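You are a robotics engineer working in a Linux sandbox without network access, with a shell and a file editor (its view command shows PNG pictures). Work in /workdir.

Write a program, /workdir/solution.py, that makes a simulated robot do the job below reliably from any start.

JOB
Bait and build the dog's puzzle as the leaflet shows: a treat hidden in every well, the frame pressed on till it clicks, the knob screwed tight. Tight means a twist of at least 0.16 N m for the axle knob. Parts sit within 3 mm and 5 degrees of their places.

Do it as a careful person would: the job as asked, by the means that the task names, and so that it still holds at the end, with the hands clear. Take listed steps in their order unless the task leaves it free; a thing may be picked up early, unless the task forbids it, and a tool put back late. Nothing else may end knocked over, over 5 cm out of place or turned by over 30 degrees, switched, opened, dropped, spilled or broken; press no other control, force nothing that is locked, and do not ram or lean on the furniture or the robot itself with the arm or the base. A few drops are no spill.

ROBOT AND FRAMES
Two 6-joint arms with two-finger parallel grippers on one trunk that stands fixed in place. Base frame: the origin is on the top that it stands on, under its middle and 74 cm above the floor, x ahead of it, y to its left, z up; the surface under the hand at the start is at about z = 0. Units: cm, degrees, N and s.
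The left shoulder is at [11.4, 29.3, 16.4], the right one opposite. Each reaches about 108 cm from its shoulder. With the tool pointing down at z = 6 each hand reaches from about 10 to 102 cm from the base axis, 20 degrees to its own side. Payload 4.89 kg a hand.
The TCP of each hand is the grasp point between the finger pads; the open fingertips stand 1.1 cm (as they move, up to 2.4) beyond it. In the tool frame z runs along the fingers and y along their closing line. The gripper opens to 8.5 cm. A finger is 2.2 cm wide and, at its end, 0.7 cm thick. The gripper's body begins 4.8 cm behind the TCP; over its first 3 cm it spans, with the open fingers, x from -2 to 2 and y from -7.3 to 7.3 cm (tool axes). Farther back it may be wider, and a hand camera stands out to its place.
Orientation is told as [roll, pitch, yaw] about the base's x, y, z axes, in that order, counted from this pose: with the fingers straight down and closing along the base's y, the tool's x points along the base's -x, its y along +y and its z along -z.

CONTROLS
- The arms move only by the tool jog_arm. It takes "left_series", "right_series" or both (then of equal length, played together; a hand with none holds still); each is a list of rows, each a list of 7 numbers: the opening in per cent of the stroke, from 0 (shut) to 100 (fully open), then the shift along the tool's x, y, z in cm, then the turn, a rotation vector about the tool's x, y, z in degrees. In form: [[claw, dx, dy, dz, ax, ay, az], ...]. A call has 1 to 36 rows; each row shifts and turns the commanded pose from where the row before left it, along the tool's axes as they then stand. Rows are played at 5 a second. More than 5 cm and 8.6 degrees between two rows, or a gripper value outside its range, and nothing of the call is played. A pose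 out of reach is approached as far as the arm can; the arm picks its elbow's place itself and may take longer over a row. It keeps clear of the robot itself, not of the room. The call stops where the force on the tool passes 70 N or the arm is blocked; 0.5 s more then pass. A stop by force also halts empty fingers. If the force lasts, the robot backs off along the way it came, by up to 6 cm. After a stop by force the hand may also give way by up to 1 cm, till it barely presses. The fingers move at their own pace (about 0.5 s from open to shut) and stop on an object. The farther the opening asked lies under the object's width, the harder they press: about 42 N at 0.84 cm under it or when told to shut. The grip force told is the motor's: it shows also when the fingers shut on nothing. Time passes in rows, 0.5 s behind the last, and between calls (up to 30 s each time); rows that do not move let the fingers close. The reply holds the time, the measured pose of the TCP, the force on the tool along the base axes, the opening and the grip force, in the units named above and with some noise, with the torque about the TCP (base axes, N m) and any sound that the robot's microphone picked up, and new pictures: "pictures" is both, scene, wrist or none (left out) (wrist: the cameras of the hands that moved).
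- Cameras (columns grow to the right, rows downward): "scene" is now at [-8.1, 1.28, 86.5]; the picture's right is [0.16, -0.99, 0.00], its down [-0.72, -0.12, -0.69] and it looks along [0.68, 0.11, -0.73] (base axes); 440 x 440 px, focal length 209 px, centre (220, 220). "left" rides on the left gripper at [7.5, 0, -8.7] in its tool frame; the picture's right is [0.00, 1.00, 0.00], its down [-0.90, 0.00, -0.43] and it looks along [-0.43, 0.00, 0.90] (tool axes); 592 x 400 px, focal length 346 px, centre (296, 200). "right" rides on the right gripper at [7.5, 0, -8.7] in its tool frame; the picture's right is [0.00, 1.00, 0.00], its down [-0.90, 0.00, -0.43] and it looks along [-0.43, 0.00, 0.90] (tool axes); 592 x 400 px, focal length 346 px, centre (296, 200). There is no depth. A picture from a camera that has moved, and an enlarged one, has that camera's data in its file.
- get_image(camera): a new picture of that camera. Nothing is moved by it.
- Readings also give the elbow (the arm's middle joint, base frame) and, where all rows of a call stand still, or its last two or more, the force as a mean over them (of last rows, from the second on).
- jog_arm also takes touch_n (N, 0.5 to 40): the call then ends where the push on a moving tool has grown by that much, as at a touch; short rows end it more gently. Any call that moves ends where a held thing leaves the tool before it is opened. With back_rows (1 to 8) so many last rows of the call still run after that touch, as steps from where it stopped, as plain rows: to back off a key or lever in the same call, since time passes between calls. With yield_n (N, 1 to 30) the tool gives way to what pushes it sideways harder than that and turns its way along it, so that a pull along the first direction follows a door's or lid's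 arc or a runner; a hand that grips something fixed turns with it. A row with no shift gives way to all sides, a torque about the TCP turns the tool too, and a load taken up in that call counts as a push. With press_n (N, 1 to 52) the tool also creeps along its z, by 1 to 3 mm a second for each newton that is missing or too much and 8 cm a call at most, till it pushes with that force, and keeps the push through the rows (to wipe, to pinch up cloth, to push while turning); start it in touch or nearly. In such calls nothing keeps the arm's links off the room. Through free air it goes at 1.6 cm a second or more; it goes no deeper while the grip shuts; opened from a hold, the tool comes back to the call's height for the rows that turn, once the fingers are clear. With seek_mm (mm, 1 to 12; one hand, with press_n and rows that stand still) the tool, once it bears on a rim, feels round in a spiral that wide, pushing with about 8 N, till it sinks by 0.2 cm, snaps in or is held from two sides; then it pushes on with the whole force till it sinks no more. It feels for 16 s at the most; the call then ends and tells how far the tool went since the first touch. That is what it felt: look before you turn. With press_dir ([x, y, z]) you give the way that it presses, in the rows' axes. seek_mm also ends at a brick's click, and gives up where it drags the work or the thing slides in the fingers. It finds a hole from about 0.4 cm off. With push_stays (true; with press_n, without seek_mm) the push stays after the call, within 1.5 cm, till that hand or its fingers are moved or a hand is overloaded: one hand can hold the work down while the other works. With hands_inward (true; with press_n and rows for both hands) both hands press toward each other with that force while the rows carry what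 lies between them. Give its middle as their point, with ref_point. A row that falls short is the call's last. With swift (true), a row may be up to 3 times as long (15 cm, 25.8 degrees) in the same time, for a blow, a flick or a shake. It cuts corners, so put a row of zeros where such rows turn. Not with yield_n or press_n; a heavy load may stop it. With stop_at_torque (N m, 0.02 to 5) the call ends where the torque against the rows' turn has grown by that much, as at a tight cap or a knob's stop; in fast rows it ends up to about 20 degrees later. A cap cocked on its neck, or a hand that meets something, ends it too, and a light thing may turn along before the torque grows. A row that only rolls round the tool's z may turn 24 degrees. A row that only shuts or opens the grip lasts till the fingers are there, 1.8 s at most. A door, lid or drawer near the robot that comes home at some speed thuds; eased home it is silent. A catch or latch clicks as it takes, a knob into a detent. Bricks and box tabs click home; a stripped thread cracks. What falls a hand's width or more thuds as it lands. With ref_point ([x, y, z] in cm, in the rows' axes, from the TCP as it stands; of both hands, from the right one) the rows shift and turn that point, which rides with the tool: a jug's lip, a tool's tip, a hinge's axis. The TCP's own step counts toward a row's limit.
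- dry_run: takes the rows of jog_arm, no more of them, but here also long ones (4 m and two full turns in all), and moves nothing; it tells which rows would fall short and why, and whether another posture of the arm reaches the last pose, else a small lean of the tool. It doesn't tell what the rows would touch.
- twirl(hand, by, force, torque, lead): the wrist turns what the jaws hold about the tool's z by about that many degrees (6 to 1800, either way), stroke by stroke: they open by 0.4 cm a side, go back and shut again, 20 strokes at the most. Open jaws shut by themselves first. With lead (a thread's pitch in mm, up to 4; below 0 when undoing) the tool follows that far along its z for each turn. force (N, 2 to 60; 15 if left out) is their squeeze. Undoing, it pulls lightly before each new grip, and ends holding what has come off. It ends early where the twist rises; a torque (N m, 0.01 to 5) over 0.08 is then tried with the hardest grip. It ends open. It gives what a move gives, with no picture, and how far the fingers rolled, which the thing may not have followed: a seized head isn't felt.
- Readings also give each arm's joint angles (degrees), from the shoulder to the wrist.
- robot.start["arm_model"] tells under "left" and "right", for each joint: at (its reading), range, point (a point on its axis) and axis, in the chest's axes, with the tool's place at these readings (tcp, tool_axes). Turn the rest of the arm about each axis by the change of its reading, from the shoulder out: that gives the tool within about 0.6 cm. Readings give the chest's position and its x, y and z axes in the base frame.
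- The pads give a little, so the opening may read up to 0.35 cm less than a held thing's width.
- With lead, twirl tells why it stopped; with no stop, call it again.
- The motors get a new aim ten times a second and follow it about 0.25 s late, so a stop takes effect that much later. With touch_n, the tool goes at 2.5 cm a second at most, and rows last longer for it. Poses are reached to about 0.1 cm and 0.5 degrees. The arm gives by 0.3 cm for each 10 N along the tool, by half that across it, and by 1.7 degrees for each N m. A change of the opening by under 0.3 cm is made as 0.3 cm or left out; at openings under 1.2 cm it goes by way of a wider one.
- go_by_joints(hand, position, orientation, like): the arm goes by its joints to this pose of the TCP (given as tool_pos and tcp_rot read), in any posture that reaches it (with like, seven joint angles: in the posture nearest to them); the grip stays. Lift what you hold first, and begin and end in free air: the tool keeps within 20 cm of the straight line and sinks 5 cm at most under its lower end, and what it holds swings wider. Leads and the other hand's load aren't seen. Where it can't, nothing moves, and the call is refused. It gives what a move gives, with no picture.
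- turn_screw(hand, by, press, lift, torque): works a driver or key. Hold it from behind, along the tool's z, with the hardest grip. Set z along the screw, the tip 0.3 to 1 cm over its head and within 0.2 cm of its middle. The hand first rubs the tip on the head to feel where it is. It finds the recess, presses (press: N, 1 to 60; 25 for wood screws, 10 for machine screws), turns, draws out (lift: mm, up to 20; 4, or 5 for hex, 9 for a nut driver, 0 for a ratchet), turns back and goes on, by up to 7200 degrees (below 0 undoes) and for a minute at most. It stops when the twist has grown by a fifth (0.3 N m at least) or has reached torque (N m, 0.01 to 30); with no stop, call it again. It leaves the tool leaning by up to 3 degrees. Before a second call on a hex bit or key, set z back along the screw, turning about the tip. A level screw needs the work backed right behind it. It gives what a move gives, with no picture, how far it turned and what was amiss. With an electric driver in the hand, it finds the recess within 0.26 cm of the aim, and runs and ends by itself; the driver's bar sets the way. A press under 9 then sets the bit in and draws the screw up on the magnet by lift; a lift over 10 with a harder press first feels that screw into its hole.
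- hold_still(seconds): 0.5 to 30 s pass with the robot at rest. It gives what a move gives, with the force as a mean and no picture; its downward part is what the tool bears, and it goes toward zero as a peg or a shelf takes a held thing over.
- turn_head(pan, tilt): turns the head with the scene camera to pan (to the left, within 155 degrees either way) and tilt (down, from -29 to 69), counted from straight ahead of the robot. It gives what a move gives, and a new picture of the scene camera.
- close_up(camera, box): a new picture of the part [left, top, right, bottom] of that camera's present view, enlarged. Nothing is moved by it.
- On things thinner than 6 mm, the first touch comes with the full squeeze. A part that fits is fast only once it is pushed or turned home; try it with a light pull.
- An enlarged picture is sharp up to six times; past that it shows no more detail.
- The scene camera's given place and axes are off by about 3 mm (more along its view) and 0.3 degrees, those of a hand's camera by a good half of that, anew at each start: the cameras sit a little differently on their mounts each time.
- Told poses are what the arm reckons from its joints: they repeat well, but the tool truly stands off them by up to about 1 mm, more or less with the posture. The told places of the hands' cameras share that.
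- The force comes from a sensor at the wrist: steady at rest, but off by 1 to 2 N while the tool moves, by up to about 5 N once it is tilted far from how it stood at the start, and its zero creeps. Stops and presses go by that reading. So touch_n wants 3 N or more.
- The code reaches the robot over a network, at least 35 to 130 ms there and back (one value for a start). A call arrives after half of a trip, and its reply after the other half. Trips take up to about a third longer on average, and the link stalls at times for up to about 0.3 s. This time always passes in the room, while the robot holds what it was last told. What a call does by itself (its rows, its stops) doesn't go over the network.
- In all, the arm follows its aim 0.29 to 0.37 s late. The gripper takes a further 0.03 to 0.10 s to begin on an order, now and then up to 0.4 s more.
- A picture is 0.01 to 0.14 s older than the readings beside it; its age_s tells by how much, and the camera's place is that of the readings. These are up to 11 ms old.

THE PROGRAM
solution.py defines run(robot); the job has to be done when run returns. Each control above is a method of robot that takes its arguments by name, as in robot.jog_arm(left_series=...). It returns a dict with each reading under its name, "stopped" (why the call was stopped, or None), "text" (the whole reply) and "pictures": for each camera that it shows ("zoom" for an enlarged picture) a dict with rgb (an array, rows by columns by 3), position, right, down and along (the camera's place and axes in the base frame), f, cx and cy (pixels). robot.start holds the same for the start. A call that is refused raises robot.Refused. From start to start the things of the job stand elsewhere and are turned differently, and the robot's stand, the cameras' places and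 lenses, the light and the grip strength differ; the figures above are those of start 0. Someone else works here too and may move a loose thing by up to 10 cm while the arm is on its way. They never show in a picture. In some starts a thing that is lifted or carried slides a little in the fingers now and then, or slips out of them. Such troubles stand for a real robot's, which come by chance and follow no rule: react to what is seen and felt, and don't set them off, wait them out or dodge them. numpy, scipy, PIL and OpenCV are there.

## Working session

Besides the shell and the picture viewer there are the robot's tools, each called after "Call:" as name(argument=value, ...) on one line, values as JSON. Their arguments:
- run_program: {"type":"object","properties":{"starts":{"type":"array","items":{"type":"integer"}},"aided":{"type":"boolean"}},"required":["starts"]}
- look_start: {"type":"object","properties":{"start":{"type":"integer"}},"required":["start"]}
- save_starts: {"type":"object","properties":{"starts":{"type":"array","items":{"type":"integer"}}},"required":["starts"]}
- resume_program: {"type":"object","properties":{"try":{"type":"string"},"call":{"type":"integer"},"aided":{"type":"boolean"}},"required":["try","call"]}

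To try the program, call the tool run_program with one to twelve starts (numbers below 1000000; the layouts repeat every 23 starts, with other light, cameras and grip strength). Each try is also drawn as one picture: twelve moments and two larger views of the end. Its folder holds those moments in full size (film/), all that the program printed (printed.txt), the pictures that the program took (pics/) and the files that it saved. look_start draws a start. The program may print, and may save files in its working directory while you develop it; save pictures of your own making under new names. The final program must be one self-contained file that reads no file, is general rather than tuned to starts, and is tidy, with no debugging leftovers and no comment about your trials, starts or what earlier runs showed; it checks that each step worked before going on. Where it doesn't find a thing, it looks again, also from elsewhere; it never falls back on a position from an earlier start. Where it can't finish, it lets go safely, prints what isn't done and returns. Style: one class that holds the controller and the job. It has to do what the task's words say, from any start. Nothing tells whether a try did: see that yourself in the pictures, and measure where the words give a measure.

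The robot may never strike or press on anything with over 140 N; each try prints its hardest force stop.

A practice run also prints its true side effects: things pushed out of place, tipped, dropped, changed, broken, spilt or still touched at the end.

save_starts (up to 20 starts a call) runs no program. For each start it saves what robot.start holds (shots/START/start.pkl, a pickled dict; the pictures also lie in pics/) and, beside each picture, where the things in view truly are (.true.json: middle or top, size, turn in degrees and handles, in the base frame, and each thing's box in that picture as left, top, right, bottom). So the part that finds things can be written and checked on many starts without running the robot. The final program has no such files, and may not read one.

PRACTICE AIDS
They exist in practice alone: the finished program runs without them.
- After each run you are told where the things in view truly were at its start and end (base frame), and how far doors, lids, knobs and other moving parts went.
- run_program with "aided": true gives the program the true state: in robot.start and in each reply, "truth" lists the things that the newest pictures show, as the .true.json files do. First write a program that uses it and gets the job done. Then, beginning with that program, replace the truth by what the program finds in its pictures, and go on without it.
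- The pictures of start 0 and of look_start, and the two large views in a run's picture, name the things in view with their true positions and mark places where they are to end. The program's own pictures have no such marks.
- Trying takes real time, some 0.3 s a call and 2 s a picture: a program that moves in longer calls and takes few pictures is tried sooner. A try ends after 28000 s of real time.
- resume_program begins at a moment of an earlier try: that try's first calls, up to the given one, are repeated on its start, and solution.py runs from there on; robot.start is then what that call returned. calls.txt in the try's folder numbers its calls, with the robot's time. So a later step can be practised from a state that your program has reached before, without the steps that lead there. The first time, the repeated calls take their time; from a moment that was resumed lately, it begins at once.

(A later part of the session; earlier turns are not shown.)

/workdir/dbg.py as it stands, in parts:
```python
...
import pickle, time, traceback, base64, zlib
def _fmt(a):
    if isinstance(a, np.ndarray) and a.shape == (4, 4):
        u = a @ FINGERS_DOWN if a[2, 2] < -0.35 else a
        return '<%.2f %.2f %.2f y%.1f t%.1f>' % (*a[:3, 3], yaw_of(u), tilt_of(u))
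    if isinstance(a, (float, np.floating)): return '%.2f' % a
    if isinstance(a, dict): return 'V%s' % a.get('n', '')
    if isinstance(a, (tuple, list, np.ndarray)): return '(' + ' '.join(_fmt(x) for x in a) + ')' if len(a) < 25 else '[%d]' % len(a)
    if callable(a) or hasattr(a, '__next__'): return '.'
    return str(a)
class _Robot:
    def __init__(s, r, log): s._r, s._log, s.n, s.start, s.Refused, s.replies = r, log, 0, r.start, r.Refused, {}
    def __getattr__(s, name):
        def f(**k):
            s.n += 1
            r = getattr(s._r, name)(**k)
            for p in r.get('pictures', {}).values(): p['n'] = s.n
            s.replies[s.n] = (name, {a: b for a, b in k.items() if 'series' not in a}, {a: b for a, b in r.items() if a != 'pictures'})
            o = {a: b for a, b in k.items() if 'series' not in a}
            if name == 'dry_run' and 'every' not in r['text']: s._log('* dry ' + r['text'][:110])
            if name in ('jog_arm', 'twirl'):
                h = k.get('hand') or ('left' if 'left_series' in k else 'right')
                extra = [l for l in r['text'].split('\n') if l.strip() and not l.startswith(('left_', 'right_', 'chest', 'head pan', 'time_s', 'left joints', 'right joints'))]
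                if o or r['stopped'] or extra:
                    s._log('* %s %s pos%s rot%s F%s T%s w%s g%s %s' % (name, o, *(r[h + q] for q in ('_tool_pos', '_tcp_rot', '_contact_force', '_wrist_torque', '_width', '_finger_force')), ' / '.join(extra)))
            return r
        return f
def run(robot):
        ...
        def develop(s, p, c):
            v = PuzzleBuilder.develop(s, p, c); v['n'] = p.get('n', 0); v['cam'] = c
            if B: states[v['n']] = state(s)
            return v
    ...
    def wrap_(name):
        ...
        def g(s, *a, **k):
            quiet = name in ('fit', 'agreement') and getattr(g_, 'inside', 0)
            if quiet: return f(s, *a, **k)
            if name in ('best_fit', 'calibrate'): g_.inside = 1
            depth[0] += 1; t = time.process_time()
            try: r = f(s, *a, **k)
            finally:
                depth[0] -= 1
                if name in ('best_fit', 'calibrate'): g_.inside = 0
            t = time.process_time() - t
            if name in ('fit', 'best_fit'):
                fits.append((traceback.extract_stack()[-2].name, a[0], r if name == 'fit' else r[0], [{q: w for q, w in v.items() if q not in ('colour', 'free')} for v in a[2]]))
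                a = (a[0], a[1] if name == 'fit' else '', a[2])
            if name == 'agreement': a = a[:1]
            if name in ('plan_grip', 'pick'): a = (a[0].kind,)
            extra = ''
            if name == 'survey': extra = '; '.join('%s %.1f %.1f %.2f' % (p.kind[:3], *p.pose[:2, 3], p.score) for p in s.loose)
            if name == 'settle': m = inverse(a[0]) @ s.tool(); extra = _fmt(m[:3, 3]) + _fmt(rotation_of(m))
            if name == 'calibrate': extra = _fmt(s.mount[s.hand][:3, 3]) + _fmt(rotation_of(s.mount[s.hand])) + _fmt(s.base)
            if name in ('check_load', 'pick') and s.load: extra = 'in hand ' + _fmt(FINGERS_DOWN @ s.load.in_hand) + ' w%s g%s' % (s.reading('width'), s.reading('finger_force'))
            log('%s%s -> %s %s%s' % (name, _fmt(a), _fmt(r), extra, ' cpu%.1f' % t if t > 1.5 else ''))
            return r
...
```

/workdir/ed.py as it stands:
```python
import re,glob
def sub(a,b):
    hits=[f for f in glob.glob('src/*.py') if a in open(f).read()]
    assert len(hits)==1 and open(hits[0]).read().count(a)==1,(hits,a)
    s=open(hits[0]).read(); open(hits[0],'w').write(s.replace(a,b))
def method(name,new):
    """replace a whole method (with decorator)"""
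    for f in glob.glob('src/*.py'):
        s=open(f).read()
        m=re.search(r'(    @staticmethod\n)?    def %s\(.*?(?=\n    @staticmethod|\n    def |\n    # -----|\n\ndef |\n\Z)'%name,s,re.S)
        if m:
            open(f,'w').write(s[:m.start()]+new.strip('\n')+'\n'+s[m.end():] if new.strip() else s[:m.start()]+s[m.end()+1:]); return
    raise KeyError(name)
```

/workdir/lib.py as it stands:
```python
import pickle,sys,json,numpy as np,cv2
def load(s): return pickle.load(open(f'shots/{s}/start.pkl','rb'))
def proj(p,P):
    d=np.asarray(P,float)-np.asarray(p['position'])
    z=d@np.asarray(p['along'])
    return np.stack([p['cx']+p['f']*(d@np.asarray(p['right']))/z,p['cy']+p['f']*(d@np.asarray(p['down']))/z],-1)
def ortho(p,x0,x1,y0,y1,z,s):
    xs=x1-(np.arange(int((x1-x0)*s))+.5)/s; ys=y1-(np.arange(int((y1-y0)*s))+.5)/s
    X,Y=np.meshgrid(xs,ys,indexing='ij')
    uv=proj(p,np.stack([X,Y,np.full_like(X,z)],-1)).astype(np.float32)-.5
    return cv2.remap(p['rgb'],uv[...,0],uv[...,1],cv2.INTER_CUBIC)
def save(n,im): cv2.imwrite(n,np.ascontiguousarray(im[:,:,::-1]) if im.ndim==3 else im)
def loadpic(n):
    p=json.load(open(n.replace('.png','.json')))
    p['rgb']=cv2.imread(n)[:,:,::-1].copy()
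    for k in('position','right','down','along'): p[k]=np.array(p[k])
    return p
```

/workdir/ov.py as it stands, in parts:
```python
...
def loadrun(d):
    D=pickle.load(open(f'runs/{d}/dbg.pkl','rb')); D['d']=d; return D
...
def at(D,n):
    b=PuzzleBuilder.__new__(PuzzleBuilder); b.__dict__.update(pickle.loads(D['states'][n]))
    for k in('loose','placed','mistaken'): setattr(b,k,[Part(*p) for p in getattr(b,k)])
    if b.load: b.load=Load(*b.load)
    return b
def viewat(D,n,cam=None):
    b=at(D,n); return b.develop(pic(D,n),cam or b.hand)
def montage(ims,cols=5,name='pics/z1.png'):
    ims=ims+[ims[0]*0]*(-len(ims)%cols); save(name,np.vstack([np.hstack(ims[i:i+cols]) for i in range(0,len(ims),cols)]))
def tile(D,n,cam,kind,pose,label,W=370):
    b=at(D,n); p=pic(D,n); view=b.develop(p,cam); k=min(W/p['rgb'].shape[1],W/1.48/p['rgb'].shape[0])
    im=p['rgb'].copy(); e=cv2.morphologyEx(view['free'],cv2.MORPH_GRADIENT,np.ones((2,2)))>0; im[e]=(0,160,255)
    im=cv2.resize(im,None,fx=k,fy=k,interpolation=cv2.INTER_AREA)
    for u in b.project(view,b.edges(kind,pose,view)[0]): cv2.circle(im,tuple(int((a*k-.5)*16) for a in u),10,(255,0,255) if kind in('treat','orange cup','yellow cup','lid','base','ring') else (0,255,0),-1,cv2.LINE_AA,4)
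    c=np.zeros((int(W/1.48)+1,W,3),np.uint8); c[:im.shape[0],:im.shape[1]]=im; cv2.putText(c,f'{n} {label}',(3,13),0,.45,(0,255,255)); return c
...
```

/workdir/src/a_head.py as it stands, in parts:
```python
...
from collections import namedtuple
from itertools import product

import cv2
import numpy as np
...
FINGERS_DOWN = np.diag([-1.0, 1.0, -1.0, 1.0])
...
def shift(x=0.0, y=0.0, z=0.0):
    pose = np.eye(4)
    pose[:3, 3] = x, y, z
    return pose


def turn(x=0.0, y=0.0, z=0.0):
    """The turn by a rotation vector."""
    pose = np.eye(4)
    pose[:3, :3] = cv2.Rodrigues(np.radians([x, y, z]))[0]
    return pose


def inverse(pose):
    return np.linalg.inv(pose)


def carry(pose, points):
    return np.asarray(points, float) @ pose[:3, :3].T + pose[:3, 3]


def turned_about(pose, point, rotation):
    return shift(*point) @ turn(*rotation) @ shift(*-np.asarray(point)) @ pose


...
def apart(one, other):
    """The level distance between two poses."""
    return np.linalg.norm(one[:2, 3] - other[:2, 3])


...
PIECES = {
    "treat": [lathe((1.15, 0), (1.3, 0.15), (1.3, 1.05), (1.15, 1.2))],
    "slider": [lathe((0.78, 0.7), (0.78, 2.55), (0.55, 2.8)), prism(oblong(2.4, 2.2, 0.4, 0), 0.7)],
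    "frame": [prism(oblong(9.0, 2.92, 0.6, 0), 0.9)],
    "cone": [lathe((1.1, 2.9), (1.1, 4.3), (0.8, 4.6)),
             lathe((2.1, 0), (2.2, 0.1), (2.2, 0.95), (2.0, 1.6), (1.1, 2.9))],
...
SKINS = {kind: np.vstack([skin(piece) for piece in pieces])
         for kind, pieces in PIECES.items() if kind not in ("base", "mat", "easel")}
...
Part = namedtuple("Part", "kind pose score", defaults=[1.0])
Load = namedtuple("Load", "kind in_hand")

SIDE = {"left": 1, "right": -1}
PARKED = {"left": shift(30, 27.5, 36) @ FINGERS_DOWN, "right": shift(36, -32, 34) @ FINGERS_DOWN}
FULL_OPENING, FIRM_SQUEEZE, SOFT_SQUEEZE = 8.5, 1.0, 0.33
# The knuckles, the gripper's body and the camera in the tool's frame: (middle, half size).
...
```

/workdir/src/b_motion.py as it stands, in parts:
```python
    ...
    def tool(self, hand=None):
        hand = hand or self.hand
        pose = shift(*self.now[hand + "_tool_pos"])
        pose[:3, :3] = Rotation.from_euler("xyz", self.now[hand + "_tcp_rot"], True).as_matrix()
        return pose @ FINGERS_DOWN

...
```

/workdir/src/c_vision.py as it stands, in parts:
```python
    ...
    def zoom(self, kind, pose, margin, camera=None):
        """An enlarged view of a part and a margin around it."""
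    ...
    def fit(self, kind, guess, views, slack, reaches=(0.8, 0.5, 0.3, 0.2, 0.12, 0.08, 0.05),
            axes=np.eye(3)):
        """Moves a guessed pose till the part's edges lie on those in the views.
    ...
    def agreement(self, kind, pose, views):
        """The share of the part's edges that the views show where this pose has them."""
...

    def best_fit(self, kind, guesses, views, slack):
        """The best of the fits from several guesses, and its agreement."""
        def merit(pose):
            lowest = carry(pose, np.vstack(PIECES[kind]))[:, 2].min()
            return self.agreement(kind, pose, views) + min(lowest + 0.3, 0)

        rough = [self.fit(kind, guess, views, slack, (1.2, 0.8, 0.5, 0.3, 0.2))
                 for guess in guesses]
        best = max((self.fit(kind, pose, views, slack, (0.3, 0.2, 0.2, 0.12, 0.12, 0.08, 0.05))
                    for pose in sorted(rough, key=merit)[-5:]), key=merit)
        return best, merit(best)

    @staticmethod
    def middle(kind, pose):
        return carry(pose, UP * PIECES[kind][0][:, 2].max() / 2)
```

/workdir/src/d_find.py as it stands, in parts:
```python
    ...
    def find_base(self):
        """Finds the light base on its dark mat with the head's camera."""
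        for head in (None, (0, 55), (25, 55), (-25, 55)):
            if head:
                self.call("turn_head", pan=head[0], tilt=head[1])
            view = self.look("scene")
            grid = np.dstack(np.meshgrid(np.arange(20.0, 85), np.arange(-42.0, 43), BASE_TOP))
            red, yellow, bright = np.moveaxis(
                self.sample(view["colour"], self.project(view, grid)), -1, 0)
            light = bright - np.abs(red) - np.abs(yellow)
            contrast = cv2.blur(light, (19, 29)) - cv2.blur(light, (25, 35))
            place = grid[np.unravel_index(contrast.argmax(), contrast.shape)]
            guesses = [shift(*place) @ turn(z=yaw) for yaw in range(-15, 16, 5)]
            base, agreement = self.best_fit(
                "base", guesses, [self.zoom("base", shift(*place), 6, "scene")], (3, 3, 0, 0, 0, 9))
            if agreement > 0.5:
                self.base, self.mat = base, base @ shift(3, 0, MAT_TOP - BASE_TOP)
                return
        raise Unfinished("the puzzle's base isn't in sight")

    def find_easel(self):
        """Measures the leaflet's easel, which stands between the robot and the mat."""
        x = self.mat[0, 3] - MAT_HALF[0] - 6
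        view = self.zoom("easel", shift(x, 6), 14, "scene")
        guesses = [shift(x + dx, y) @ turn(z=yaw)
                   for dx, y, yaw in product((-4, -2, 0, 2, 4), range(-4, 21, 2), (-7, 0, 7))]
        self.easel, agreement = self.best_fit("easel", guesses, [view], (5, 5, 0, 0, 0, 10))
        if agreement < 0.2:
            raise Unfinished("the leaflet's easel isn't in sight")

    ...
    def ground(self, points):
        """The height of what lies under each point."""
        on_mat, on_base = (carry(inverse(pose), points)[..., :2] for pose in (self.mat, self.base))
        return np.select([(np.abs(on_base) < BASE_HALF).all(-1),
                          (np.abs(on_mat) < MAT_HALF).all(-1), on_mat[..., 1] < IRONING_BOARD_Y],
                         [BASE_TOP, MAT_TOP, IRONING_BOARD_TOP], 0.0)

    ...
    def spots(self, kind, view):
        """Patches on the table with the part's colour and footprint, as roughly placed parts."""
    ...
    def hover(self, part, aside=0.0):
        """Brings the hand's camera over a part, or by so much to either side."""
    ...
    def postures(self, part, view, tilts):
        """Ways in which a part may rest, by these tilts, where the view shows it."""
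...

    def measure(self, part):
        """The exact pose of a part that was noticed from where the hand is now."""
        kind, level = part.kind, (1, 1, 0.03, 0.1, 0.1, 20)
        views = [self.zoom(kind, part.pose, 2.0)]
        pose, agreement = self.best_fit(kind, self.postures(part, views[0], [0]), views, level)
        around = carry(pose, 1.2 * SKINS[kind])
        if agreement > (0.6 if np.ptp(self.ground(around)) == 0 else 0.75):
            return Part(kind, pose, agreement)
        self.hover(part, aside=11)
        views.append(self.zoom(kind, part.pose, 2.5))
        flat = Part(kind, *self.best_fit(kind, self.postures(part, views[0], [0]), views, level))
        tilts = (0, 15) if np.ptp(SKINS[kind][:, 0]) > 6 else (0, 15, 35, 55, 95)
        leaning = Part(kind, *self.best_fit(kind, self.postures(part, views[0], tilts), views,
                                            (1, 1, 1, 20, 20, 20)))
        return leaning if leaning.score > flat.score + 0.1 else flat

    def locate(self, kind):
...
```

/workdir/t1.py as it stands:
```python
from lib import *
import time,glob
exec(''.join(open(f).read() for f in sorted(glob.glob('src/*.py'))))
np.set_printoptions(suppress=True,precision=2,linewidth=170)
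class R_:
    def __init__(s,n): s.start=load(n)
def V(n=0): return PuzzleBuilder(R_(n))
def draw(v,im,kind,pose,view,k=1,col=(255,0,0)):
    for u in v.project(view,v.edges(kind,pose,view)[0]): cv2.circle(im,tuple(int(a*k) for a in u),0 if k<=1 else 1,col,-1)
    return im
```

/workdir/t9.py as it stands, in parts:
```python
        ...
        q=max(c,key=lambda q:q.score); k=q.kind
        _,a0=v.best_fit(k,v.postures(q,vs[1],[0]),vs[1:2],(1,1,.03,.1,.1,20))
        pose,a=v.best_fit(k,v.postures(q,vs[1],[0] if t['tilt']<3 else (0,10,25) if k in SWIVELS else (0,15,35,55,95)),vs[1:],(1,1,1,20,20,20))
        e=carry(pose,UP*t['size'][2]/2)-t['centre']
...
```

View /workdir/pics/z1.png

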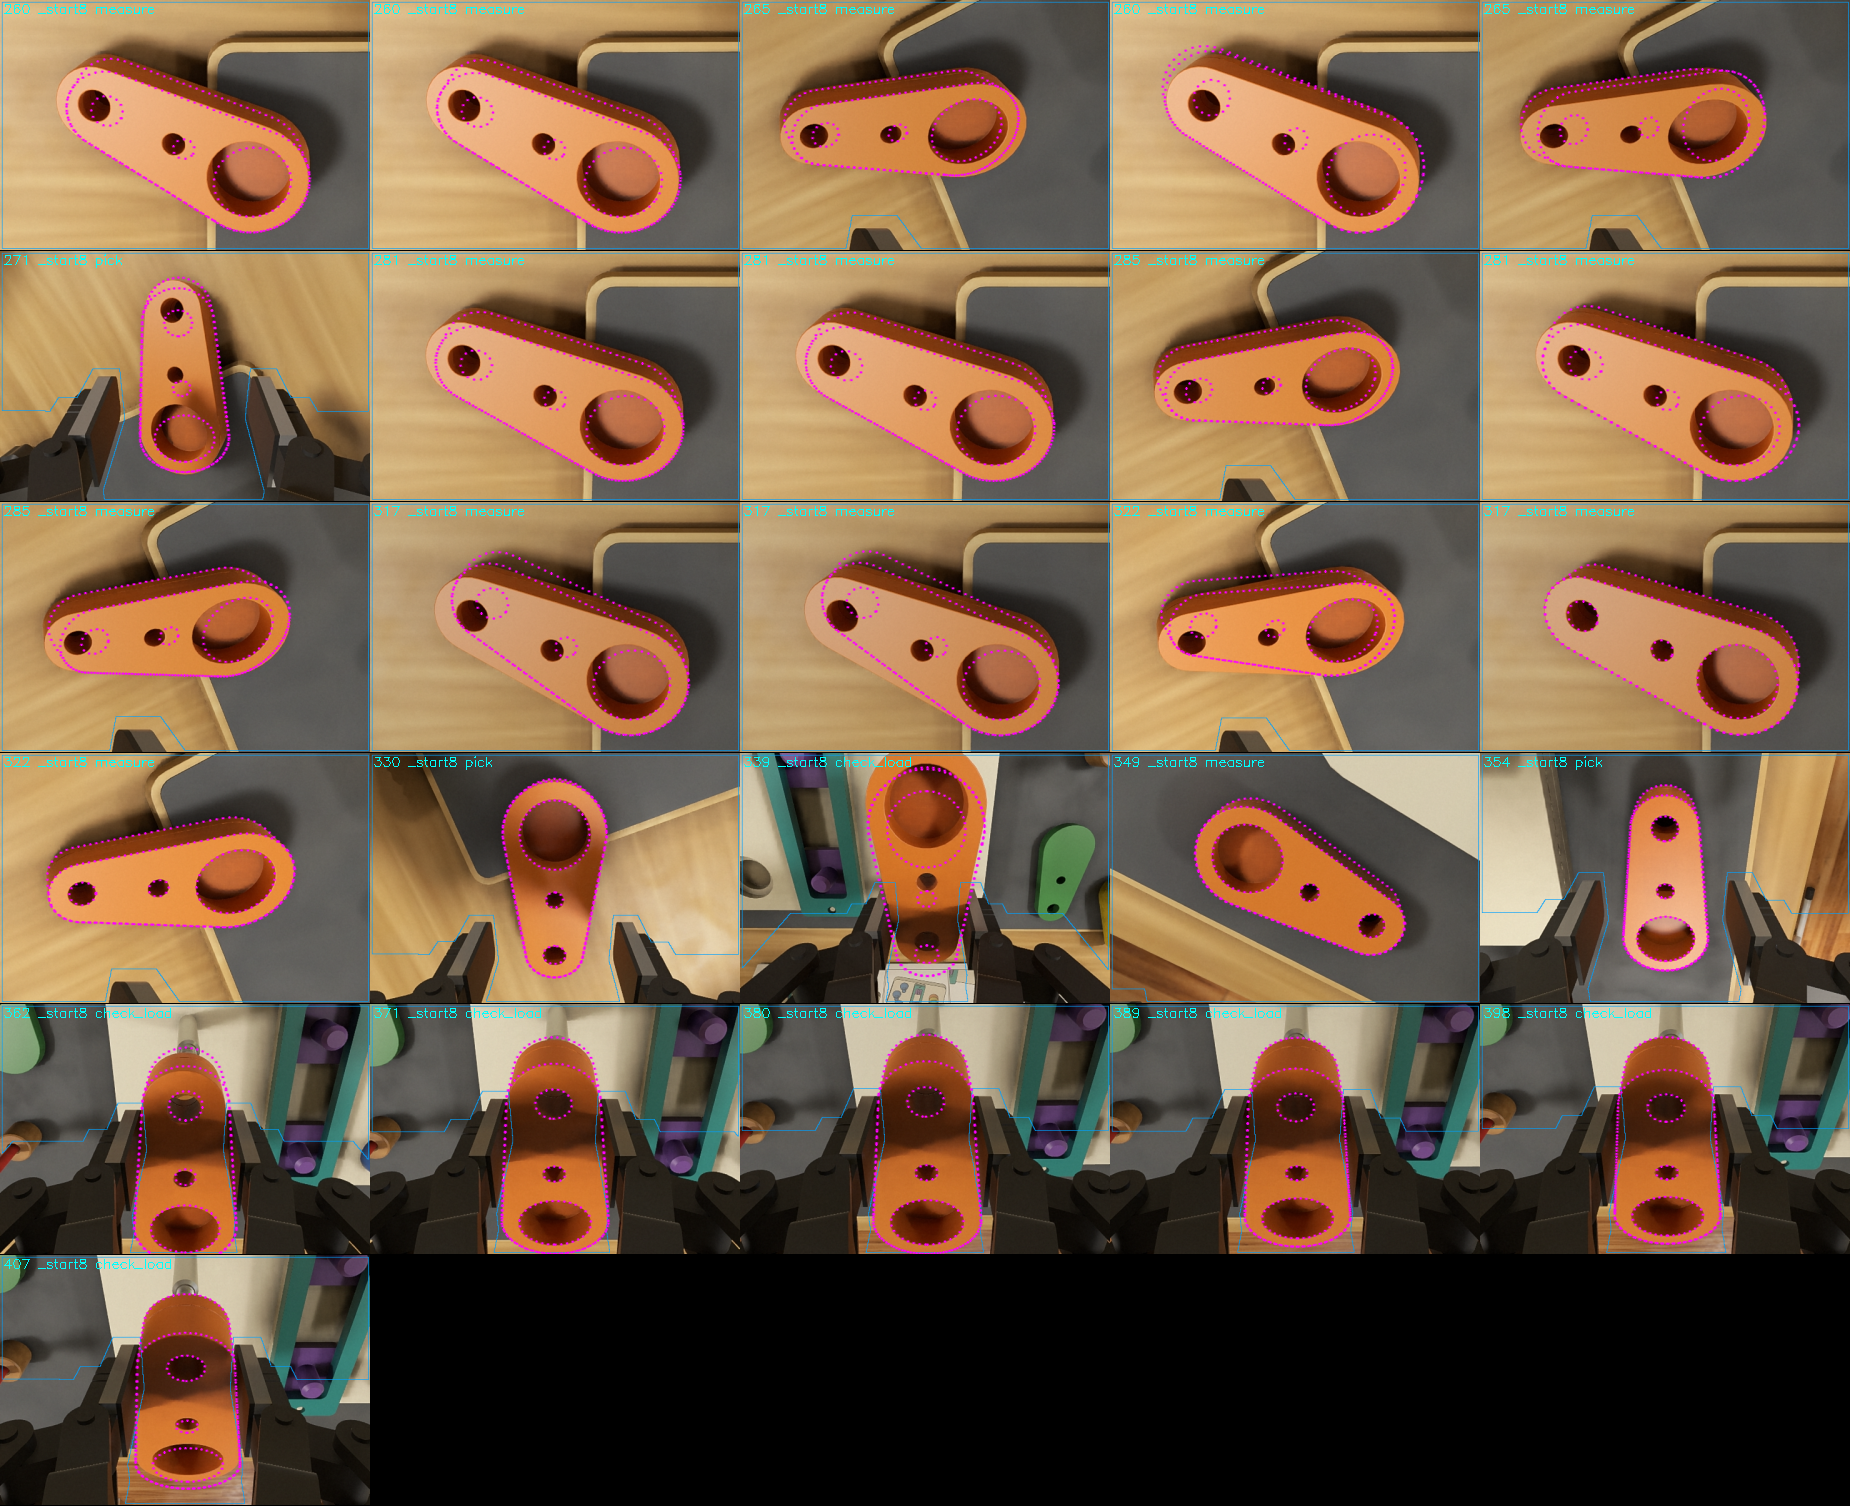

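```bash
cd /workdir && python3 - <<'EOF'
from ed import *
method('best_fit','''
    def best_fit(self, kind, guesses, views, slack):
        """The best of the fits from several guesses and from poses scattered around the best."""
        def rated(guess, reaches):
            pose = self.fit(kind, guess, views, slack, reaches)
            lowest = carry(pose, np.vstack(PIECES[kind]))[:, 2].min()
            return Part(kind, pose, self.agreement(kind, pose, views) + min(lowest + 0.3, 0))

        fine = (0.3, 0.2, 0.2, 0.12, 0.12, 0.08, 0.05)
        rough = sorted((rated(guess, (1.2, 0.8, 0.5, 0.3, 0.2)) for guess in guesses), key=SCORE)
        best = max((rated(part.pose, fine) for part in rough[-5:]), key=SCORE)
        scatter = np.where(np.greater(slack, 0.2), np.minimum(slack, [1] * 3 + [20] * 3), 0)
        for step in np.random.default_rng(0).normal(0, 0.4, (40, 6)) * scatter:
            guess = shift(*step[:3]) @ turned_about(best.pose, self.middle(kind, best.pose), step[3:])
            other = rated(guess, (0.8, 0.5) + fine)
            if other.score > best.score + 0.01:
                best = other
        return best
''')
sub('from itertools import product\n','from itertools import product\nfrom operator import attrgetter\n')
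sub('Load = namedtuple("Load", "kind in_hand")\n','Load = namedtuple("Load", "kind in_hand")\nSCORE = attrgetter("score")\n# How far a guessed pose may be off, as three shifts and three turns: standing flat, or anyhow.\nFLAT, ANYHOW = (1, 1, 0.03, 0.1, 0.1, 20), (1, 1, 1, 20, 20, 20)\n')
sub('base, agreement = self.best_fit(','_, base, agreement = self.best_fit(')
sub('self.easel, agreement = self.best_fit(','_, self.easel, agreement = self.best_fit(')
method('measure','''
    def measure(self, part):
        """The exact pose of a part that was noticed from where the hand is now."""
        kind = part.kind
        views = [self.zoom(kind, part.pose, 2.0)]
        flat = self.best_fit(kind, self.postures(part, views[0], [0]), views, FLAT)
        even = np.ptp(self.ground(carry(flat.pose, 1.2 * SKINS[kind]))) == 0
        if flat.score > (0.6 if even else 0.75):
            return flat
        self.hover(part, aside=11)
        views.append(self.zoom(kind, part.pose, 2.5))
        flat = self.best_fit(kind, self.postures(part, views[0], [0]), views, FLAT)
        tilts = (0, 12) if np.ptp(SKINS[kind][:, 0]) > 6 else (0, 15, 35, 55, 95)
        leaning = self.best_fit(kind, self.postures(part, views[0], tilts), views, ANYHOW)
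        return leaning if leaning.score > flat.score + 0.1 else flat
''')
s=open('dbg.py').read().replace("r if name == 'fit' else r[0]","r if name == 'fit' else r[1]"); open('dbg.py','w').write(s)
s=open('t9.py').read().replace("_,a0=v.best","_,_,a0=v.best").replace("pose,a=v.best","_,pose,a=v.best"); open('t9.py','w').write(s)
EOF
cat > t11.py <<'EOF'
from ov import *
from dbgf import _fmt
D=loadrun('012_start8'); k='orange cup'
for a,c,g in ((260,265,shift(39.45,-35.4,1)@turn(z=-104.9)),(281,285,shift(40.11,-35.74,1)@turn(z=-104.9))):
    b=at(D,a); vs=[viewat(D,a),viewat(D,c)]; t=time.time()
    print(_fmt(b.best_fit(k,b.postures(Part(k,g),vs[0],(0,12)),vs,ANYHOW)),time.time()-t)
for d in ('012_start8','012_start2'):
  D=loadrun(d)
  for who,kind,pose,views in D['fits']:
    if who=='check_load':
        n=views[0]['n']; b=at(D,n); vs=[viewat(D,n)]; T=FINGERS_DOWN@inverse(b.tool())
        p=b.best_fit(kind,[b.tool()@b.load.in_hand],vs,ANYHOW)
        print(n,kind,_fmt(T@pose),'%.2f'%b.agreement(kind,pose,vs),_fmt(T@p.pose),'%.2f'%p.score)
EOF
cat > dbgf.py <<'EOF'
from t1 import *
s=open('dbg.py').read(); exec(s[s.index('def _fmt'):s.index('class _Robot')])
EOF
python3 t11.py & python3 t9.py | grep -E "orange|treat|cone|ring"; wait
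```

```text
(orange cup <39.65 -36.01 0.77 y66.0 t10.1> 0.81) 1.5893683433532715
(orange cup <40.37 -36.30 0.70 y68.9 t9.6> 0.83) 1.6714351177215576
94 treat <0.12 -0.05 -2.80 y0.4 t0.2> 0.80 <0.35 -0.01 -2.75 y0.5 t28.8> 0.94
137 slider <0.03 -0.03 -3.60 y-0.2 t0.2> 0.93 <0.04 -0.03 -3.61 y-0.2 t0.2> 0.93
166 slider <0.03 -0.05 -3.61 y-0.3 t0.1> 0.92 <0.04 -0.05 -3.63 y-0.3 t0.2> 0.92
196 frame <-0.05 -0.00 -2.29 y0.4 t0.6> 0.68 <-0.05 0.01 -2.30 y0.4 t5.2> 0.79
205 frame <-0.01 -0.02 -2.33 y0.3 t1.6> 0.71 <-0.03 -0.01 -2.30 y0.3 t5.8> 0.81
242 cone <-0.00 0.00 -5.38 y-0.1 t0.5> 0.84 <0.01 0.00 -5.44 y-4.2 t0.7> 0.85
339 orange cup <-1.28 -0.02 -2.65 y179.8 t0.7> 0.16 <-2.21 0.03 -2.66 y179.9 t1.7> 0.80
362 orange cup <1.42 0.04 -2.69 y-0.4 t0.6> 0.44 <1.74 -0.01 -2.92 y-0.0 t0.5> 0.83
371 orange cup <1.52 0.04 -2.77 y0.1 t5.5> 0.70 <1.71 0.03 -2.96 y0.0 t4.6> 0.85
380 orange cup <1.60 0.01 -2.88 y0.1 t5.2> 0.73 <1.71 -0.00 -3.00 y-0.0 t4.4> 0.80
389 orange cup <1.58 -0.01 -2.96 y0.2 t8.6> 0.75 <1.64 -0.00 -3.03 y0.2 t8.2> 0.78
398 orange cup <1.62 -0.01 -2.98 y0.0 t9.9> 0.79 <1.63 -0.02 -2.99 y0.0 t9.9> 0.80
407 orange cup <1.65 0.02 -2.97 y0.2 t14.1> 0.52 <1.55 0.02 -3.09 y0.1 t16.5> 0.86
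438 treat <0.15 -0.05 -2.82 y0.0 t0.7> 0.77 <0.43 -0.00 -2.83 y12.1 t29.0> 0.90
468 yellow cup <1.08 -0.02 -2.68 y0.3 t0.7> 0.80 <1.16 -0.02 -2.77 y0.2 t1.4> 0.86
497 lid <0.99 0.00 -2.53 y-0.3 t0.7> 0.78 <1.04 0.00 -2.61 y-0.3 t1.3> 0.82
526 ring <-0.03 0.00 -2.47 y0.3 t0.3> 0.87 <-0.00 0.00 -2.50 y-1.1 t0.6> 0.86
559 knob <0.01 -0.01 -2.76 y0.2 t0.3> 0.61 <0.22 -0.02 -3.03 y-0.4 t9.4> 0.63
590 pin <0.11 0.05 -8.62 y-15.3 t0.2> 0.80 <0.20 0.04 -8.82 y-17.4 t0.6> 0.84
83 treat <0.09 0.03 -2.84 y15.2 t0.6> 0.81 <0.37 -0.03 -2.86 y15.7 t28.5> 0.93
112 slider <0.10 0.01 -3.61 y0.4 t0.2> 0.89 <0.12 0.01 -3.65 y0.4 t0.1> 0.90
141 slider <0.02 0.00 -3.61 y0.3 t0.2> 0.87 <0.04 0.00 -3.65 y0.3 t0.4> 0.88
173 frame <0.00 0.01 -2.24 y-179.6 t0.3> 0.66 <-0.00 0.02 -2.24 y-179.6 t6.5> 0.77
208 cone <0.04 0.04 -5.33 y-45.3 t0.3> 0.86 <0.06 0.04 -5.38 y-42.3 t0.1> 0.87
237 orange cup <1.08 0.04 -2.72 y-0.3 t0.3> 0.83 <1.12 0.04 -2.76 y-0.3 t0.6> 0.85
268 treat <-0.06 0.03 -2.90 y0.2 t1.1> 0.77 <0.23 -0.02 -2.93 y2.1 t28.0> 0.90
299 yellow cup <1.07 0.02 -2.71 y-0.2 t0.6> 0.79 <1.15 0.02 -2.80 y-0.2 t1.3> 0.85
328 lid <0.94 0.02 -2.60 y0.2 t0.4> 0.79 <1.01 0.02 -2.69 y0.2 t0.8> 0.83
357 ring <-0.05 0.05 -2.48 y15.1 t0.6> 0.87 <-0.05 0.05 -2.48 y23.5 t0.9> 0.87
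392 knob <-0.08 0.01 -2.73 y45.5 t0.4> 0.62 <0.44 0.08 -2.51 y46.1 t30.2> 0.58
422 pin <0.03 0.09 -8.66 y-0.4 t0.8> 0.78 <0.13 0.10 -8.88 y-4.2 t1.2> 0.81
orange cup 1:s0.63 a0.90/0.90 t0/1 dz0.01 | 3:s0.71 a0.33/0.81 t11/12 dz-0.07 | 12:s0.62 a0.38/0.82 t10/11 dz-0.01 | 14:s0.56 a0.42/0.81 t9/9 dz-0.03 | 19:s0.68 a0.44/0.80 t9/9 dz-0.16 | 21:s0.61 a0.43/0.31 t10/27 dz1.04
ring 1:s0.72 a0.94/0.91 t0/0 dz0.05 | 3:s0.64 a0.96/0.94 t0/0 dz0.06 | 12:s0.71 a0.92/0.90 t0/0 dz0.06 | 14:s0.79 a0.64/0.81 t35/35 dz-0.05 | 19:s0.72 a0.44/0.95 t36/36 dz0.07 | 21:s0.62 a0.95/0.92 t0/0 dz0.04
cone 1:s0.90 a0.36/0.73 t28/28 dz0.00 | 3:s0.76 a0.26/0.89 t46/46 dz-0.02 | 12:s0.83 a0.83/0.82 t0/0 dz-0.00 | 12:s0.87 a0.43/0.49 t16/12 dz-0.38 | 14:s0.86 a0.84/0.80 t0/0 dz-0.02 | 19:s0.84 a0.86/0.81 t0/0 dz-0.04 | 21:s0.86 a0.87/0.86 t0/0 dz0.00
treat 1:s0.58 a0.32/0.91 t90/90 dz0.04 | 1:s0.76 a0.70/0.94 t33/151 dz0.11 | 1:s0.72 a0.44/0.85 t52/131 dz-0.16 | 1:s0.72 a0.44/0.97 t50/131 dz-0.17 | 3:s0.80 a0.96/0.94 t0/1 dz-0.09 | 12:s0.77 a0.94/0.95 t0/1 dz-0.14 | 14:s0.78 a0.95/0.91 t0/1 dz-0.04 | 14:s0.50 a0.31/0.83 t93/87 dz-0.13 | 14:s0.75 a0.59/0.95 t42/139 dz-0.13 | 14:s0.50 a0.32/0.81 t92/92 dz-0.28 | 14:s0.51 a0.33/0.84 t92/91 dz-0.18 | 14:s0.52 a0.32/0.84 t92/92 dz-0.18 | 14:s0.51 a0.32/0.85 t91/86 dz-0.02 | 19:s0.80 a0.95/0.78 t0/26 dz0.26 | 19:s0.68 a0.51/0.92 t32/32 dz-0.06 | 21:s0.74 a0.96/0.93 t0/1 dz-0.06
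```

```bash
cd /workdir && cat > t11.py <<'EOF'
from ov import *
from dbgf import _fmt
ims=[]
D=loadrun('012_start8')
for who,kind,pose,views in D['fits']:
    n=views[0]['n']
    if who=='check_load' and n in (94,196,559,590) or who=='sits' and n in (105,222,571): ims.append(tile(D,n,views[0]['cam'],kind,pose,who,592)[:400])
CAL=pickle.load(open('cal.pkl','rb'))
for s,k,name in ((21,'orange cup','swivel cup'),(12,'cone','hiding cone')):
    D=pickle.load(open(f'runs/009_start{s}/data.pkl','rb')); v=V(s); v.mat=shift(*D['B']+[3,0,1])
    for h,t,ps in D['parts']:
        if t['name']!=name or t['tilt']<3: continue
        v.mount[h],v.grey[h],v.base=CAL[s,h]; vs=[]
        for p in ps: v.now=p['read']; vs.append(v.develop(p,h))
        q=max([q for q in v.spots(k,vs[0]) if apart(q.pose,shift(*t['centre']))<2.5],key=lambda q:q.score)
        p=v.best_fit(k,v.postures(q,vs[1],(0,12)),vs[1:],ANYHOW); print(_fmt(q),_fmt(p),t)
        ims.append(draw(v,draw(v,ps[1]['rgb'].copy(),k,q.pose,vs[1],k=1.001,col=(0,0,255)),k,p.pose,vs[1],k=1.001,col=(0,255,0)))
montage(ims,3)
EOF
python3 t11.py
```

```text
(orange cup <46.00 -35.00 1.00 y-105.0 t0.0> 0.61) (orange cup <45.96 -35.17 0.94 y-101.5 t9.5> 0.73) {'name': 'swivel cup', 'centre': [45.9, -35.6, 1.9], 'size': [4.8, 10.8, 2.0], 'yaw': -11.0, 'tilt': 10, 'foot_top_z': [-0.1, 3.9]}
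(cone <34.33 43.33 1.00 y0.0 t0.0> 0.87) (cone <34.66 43.16 0.17 y2.6 t12.1> 0.49) {'name': 'hiding cone', 'centre': [33.8, 43.2, 2.8], 'size': [4.4, 4.4, 4.6], 'yaw': -105.0, 'tilt': 16, 'foot_top_z': [-0.2, 5.7]}
```

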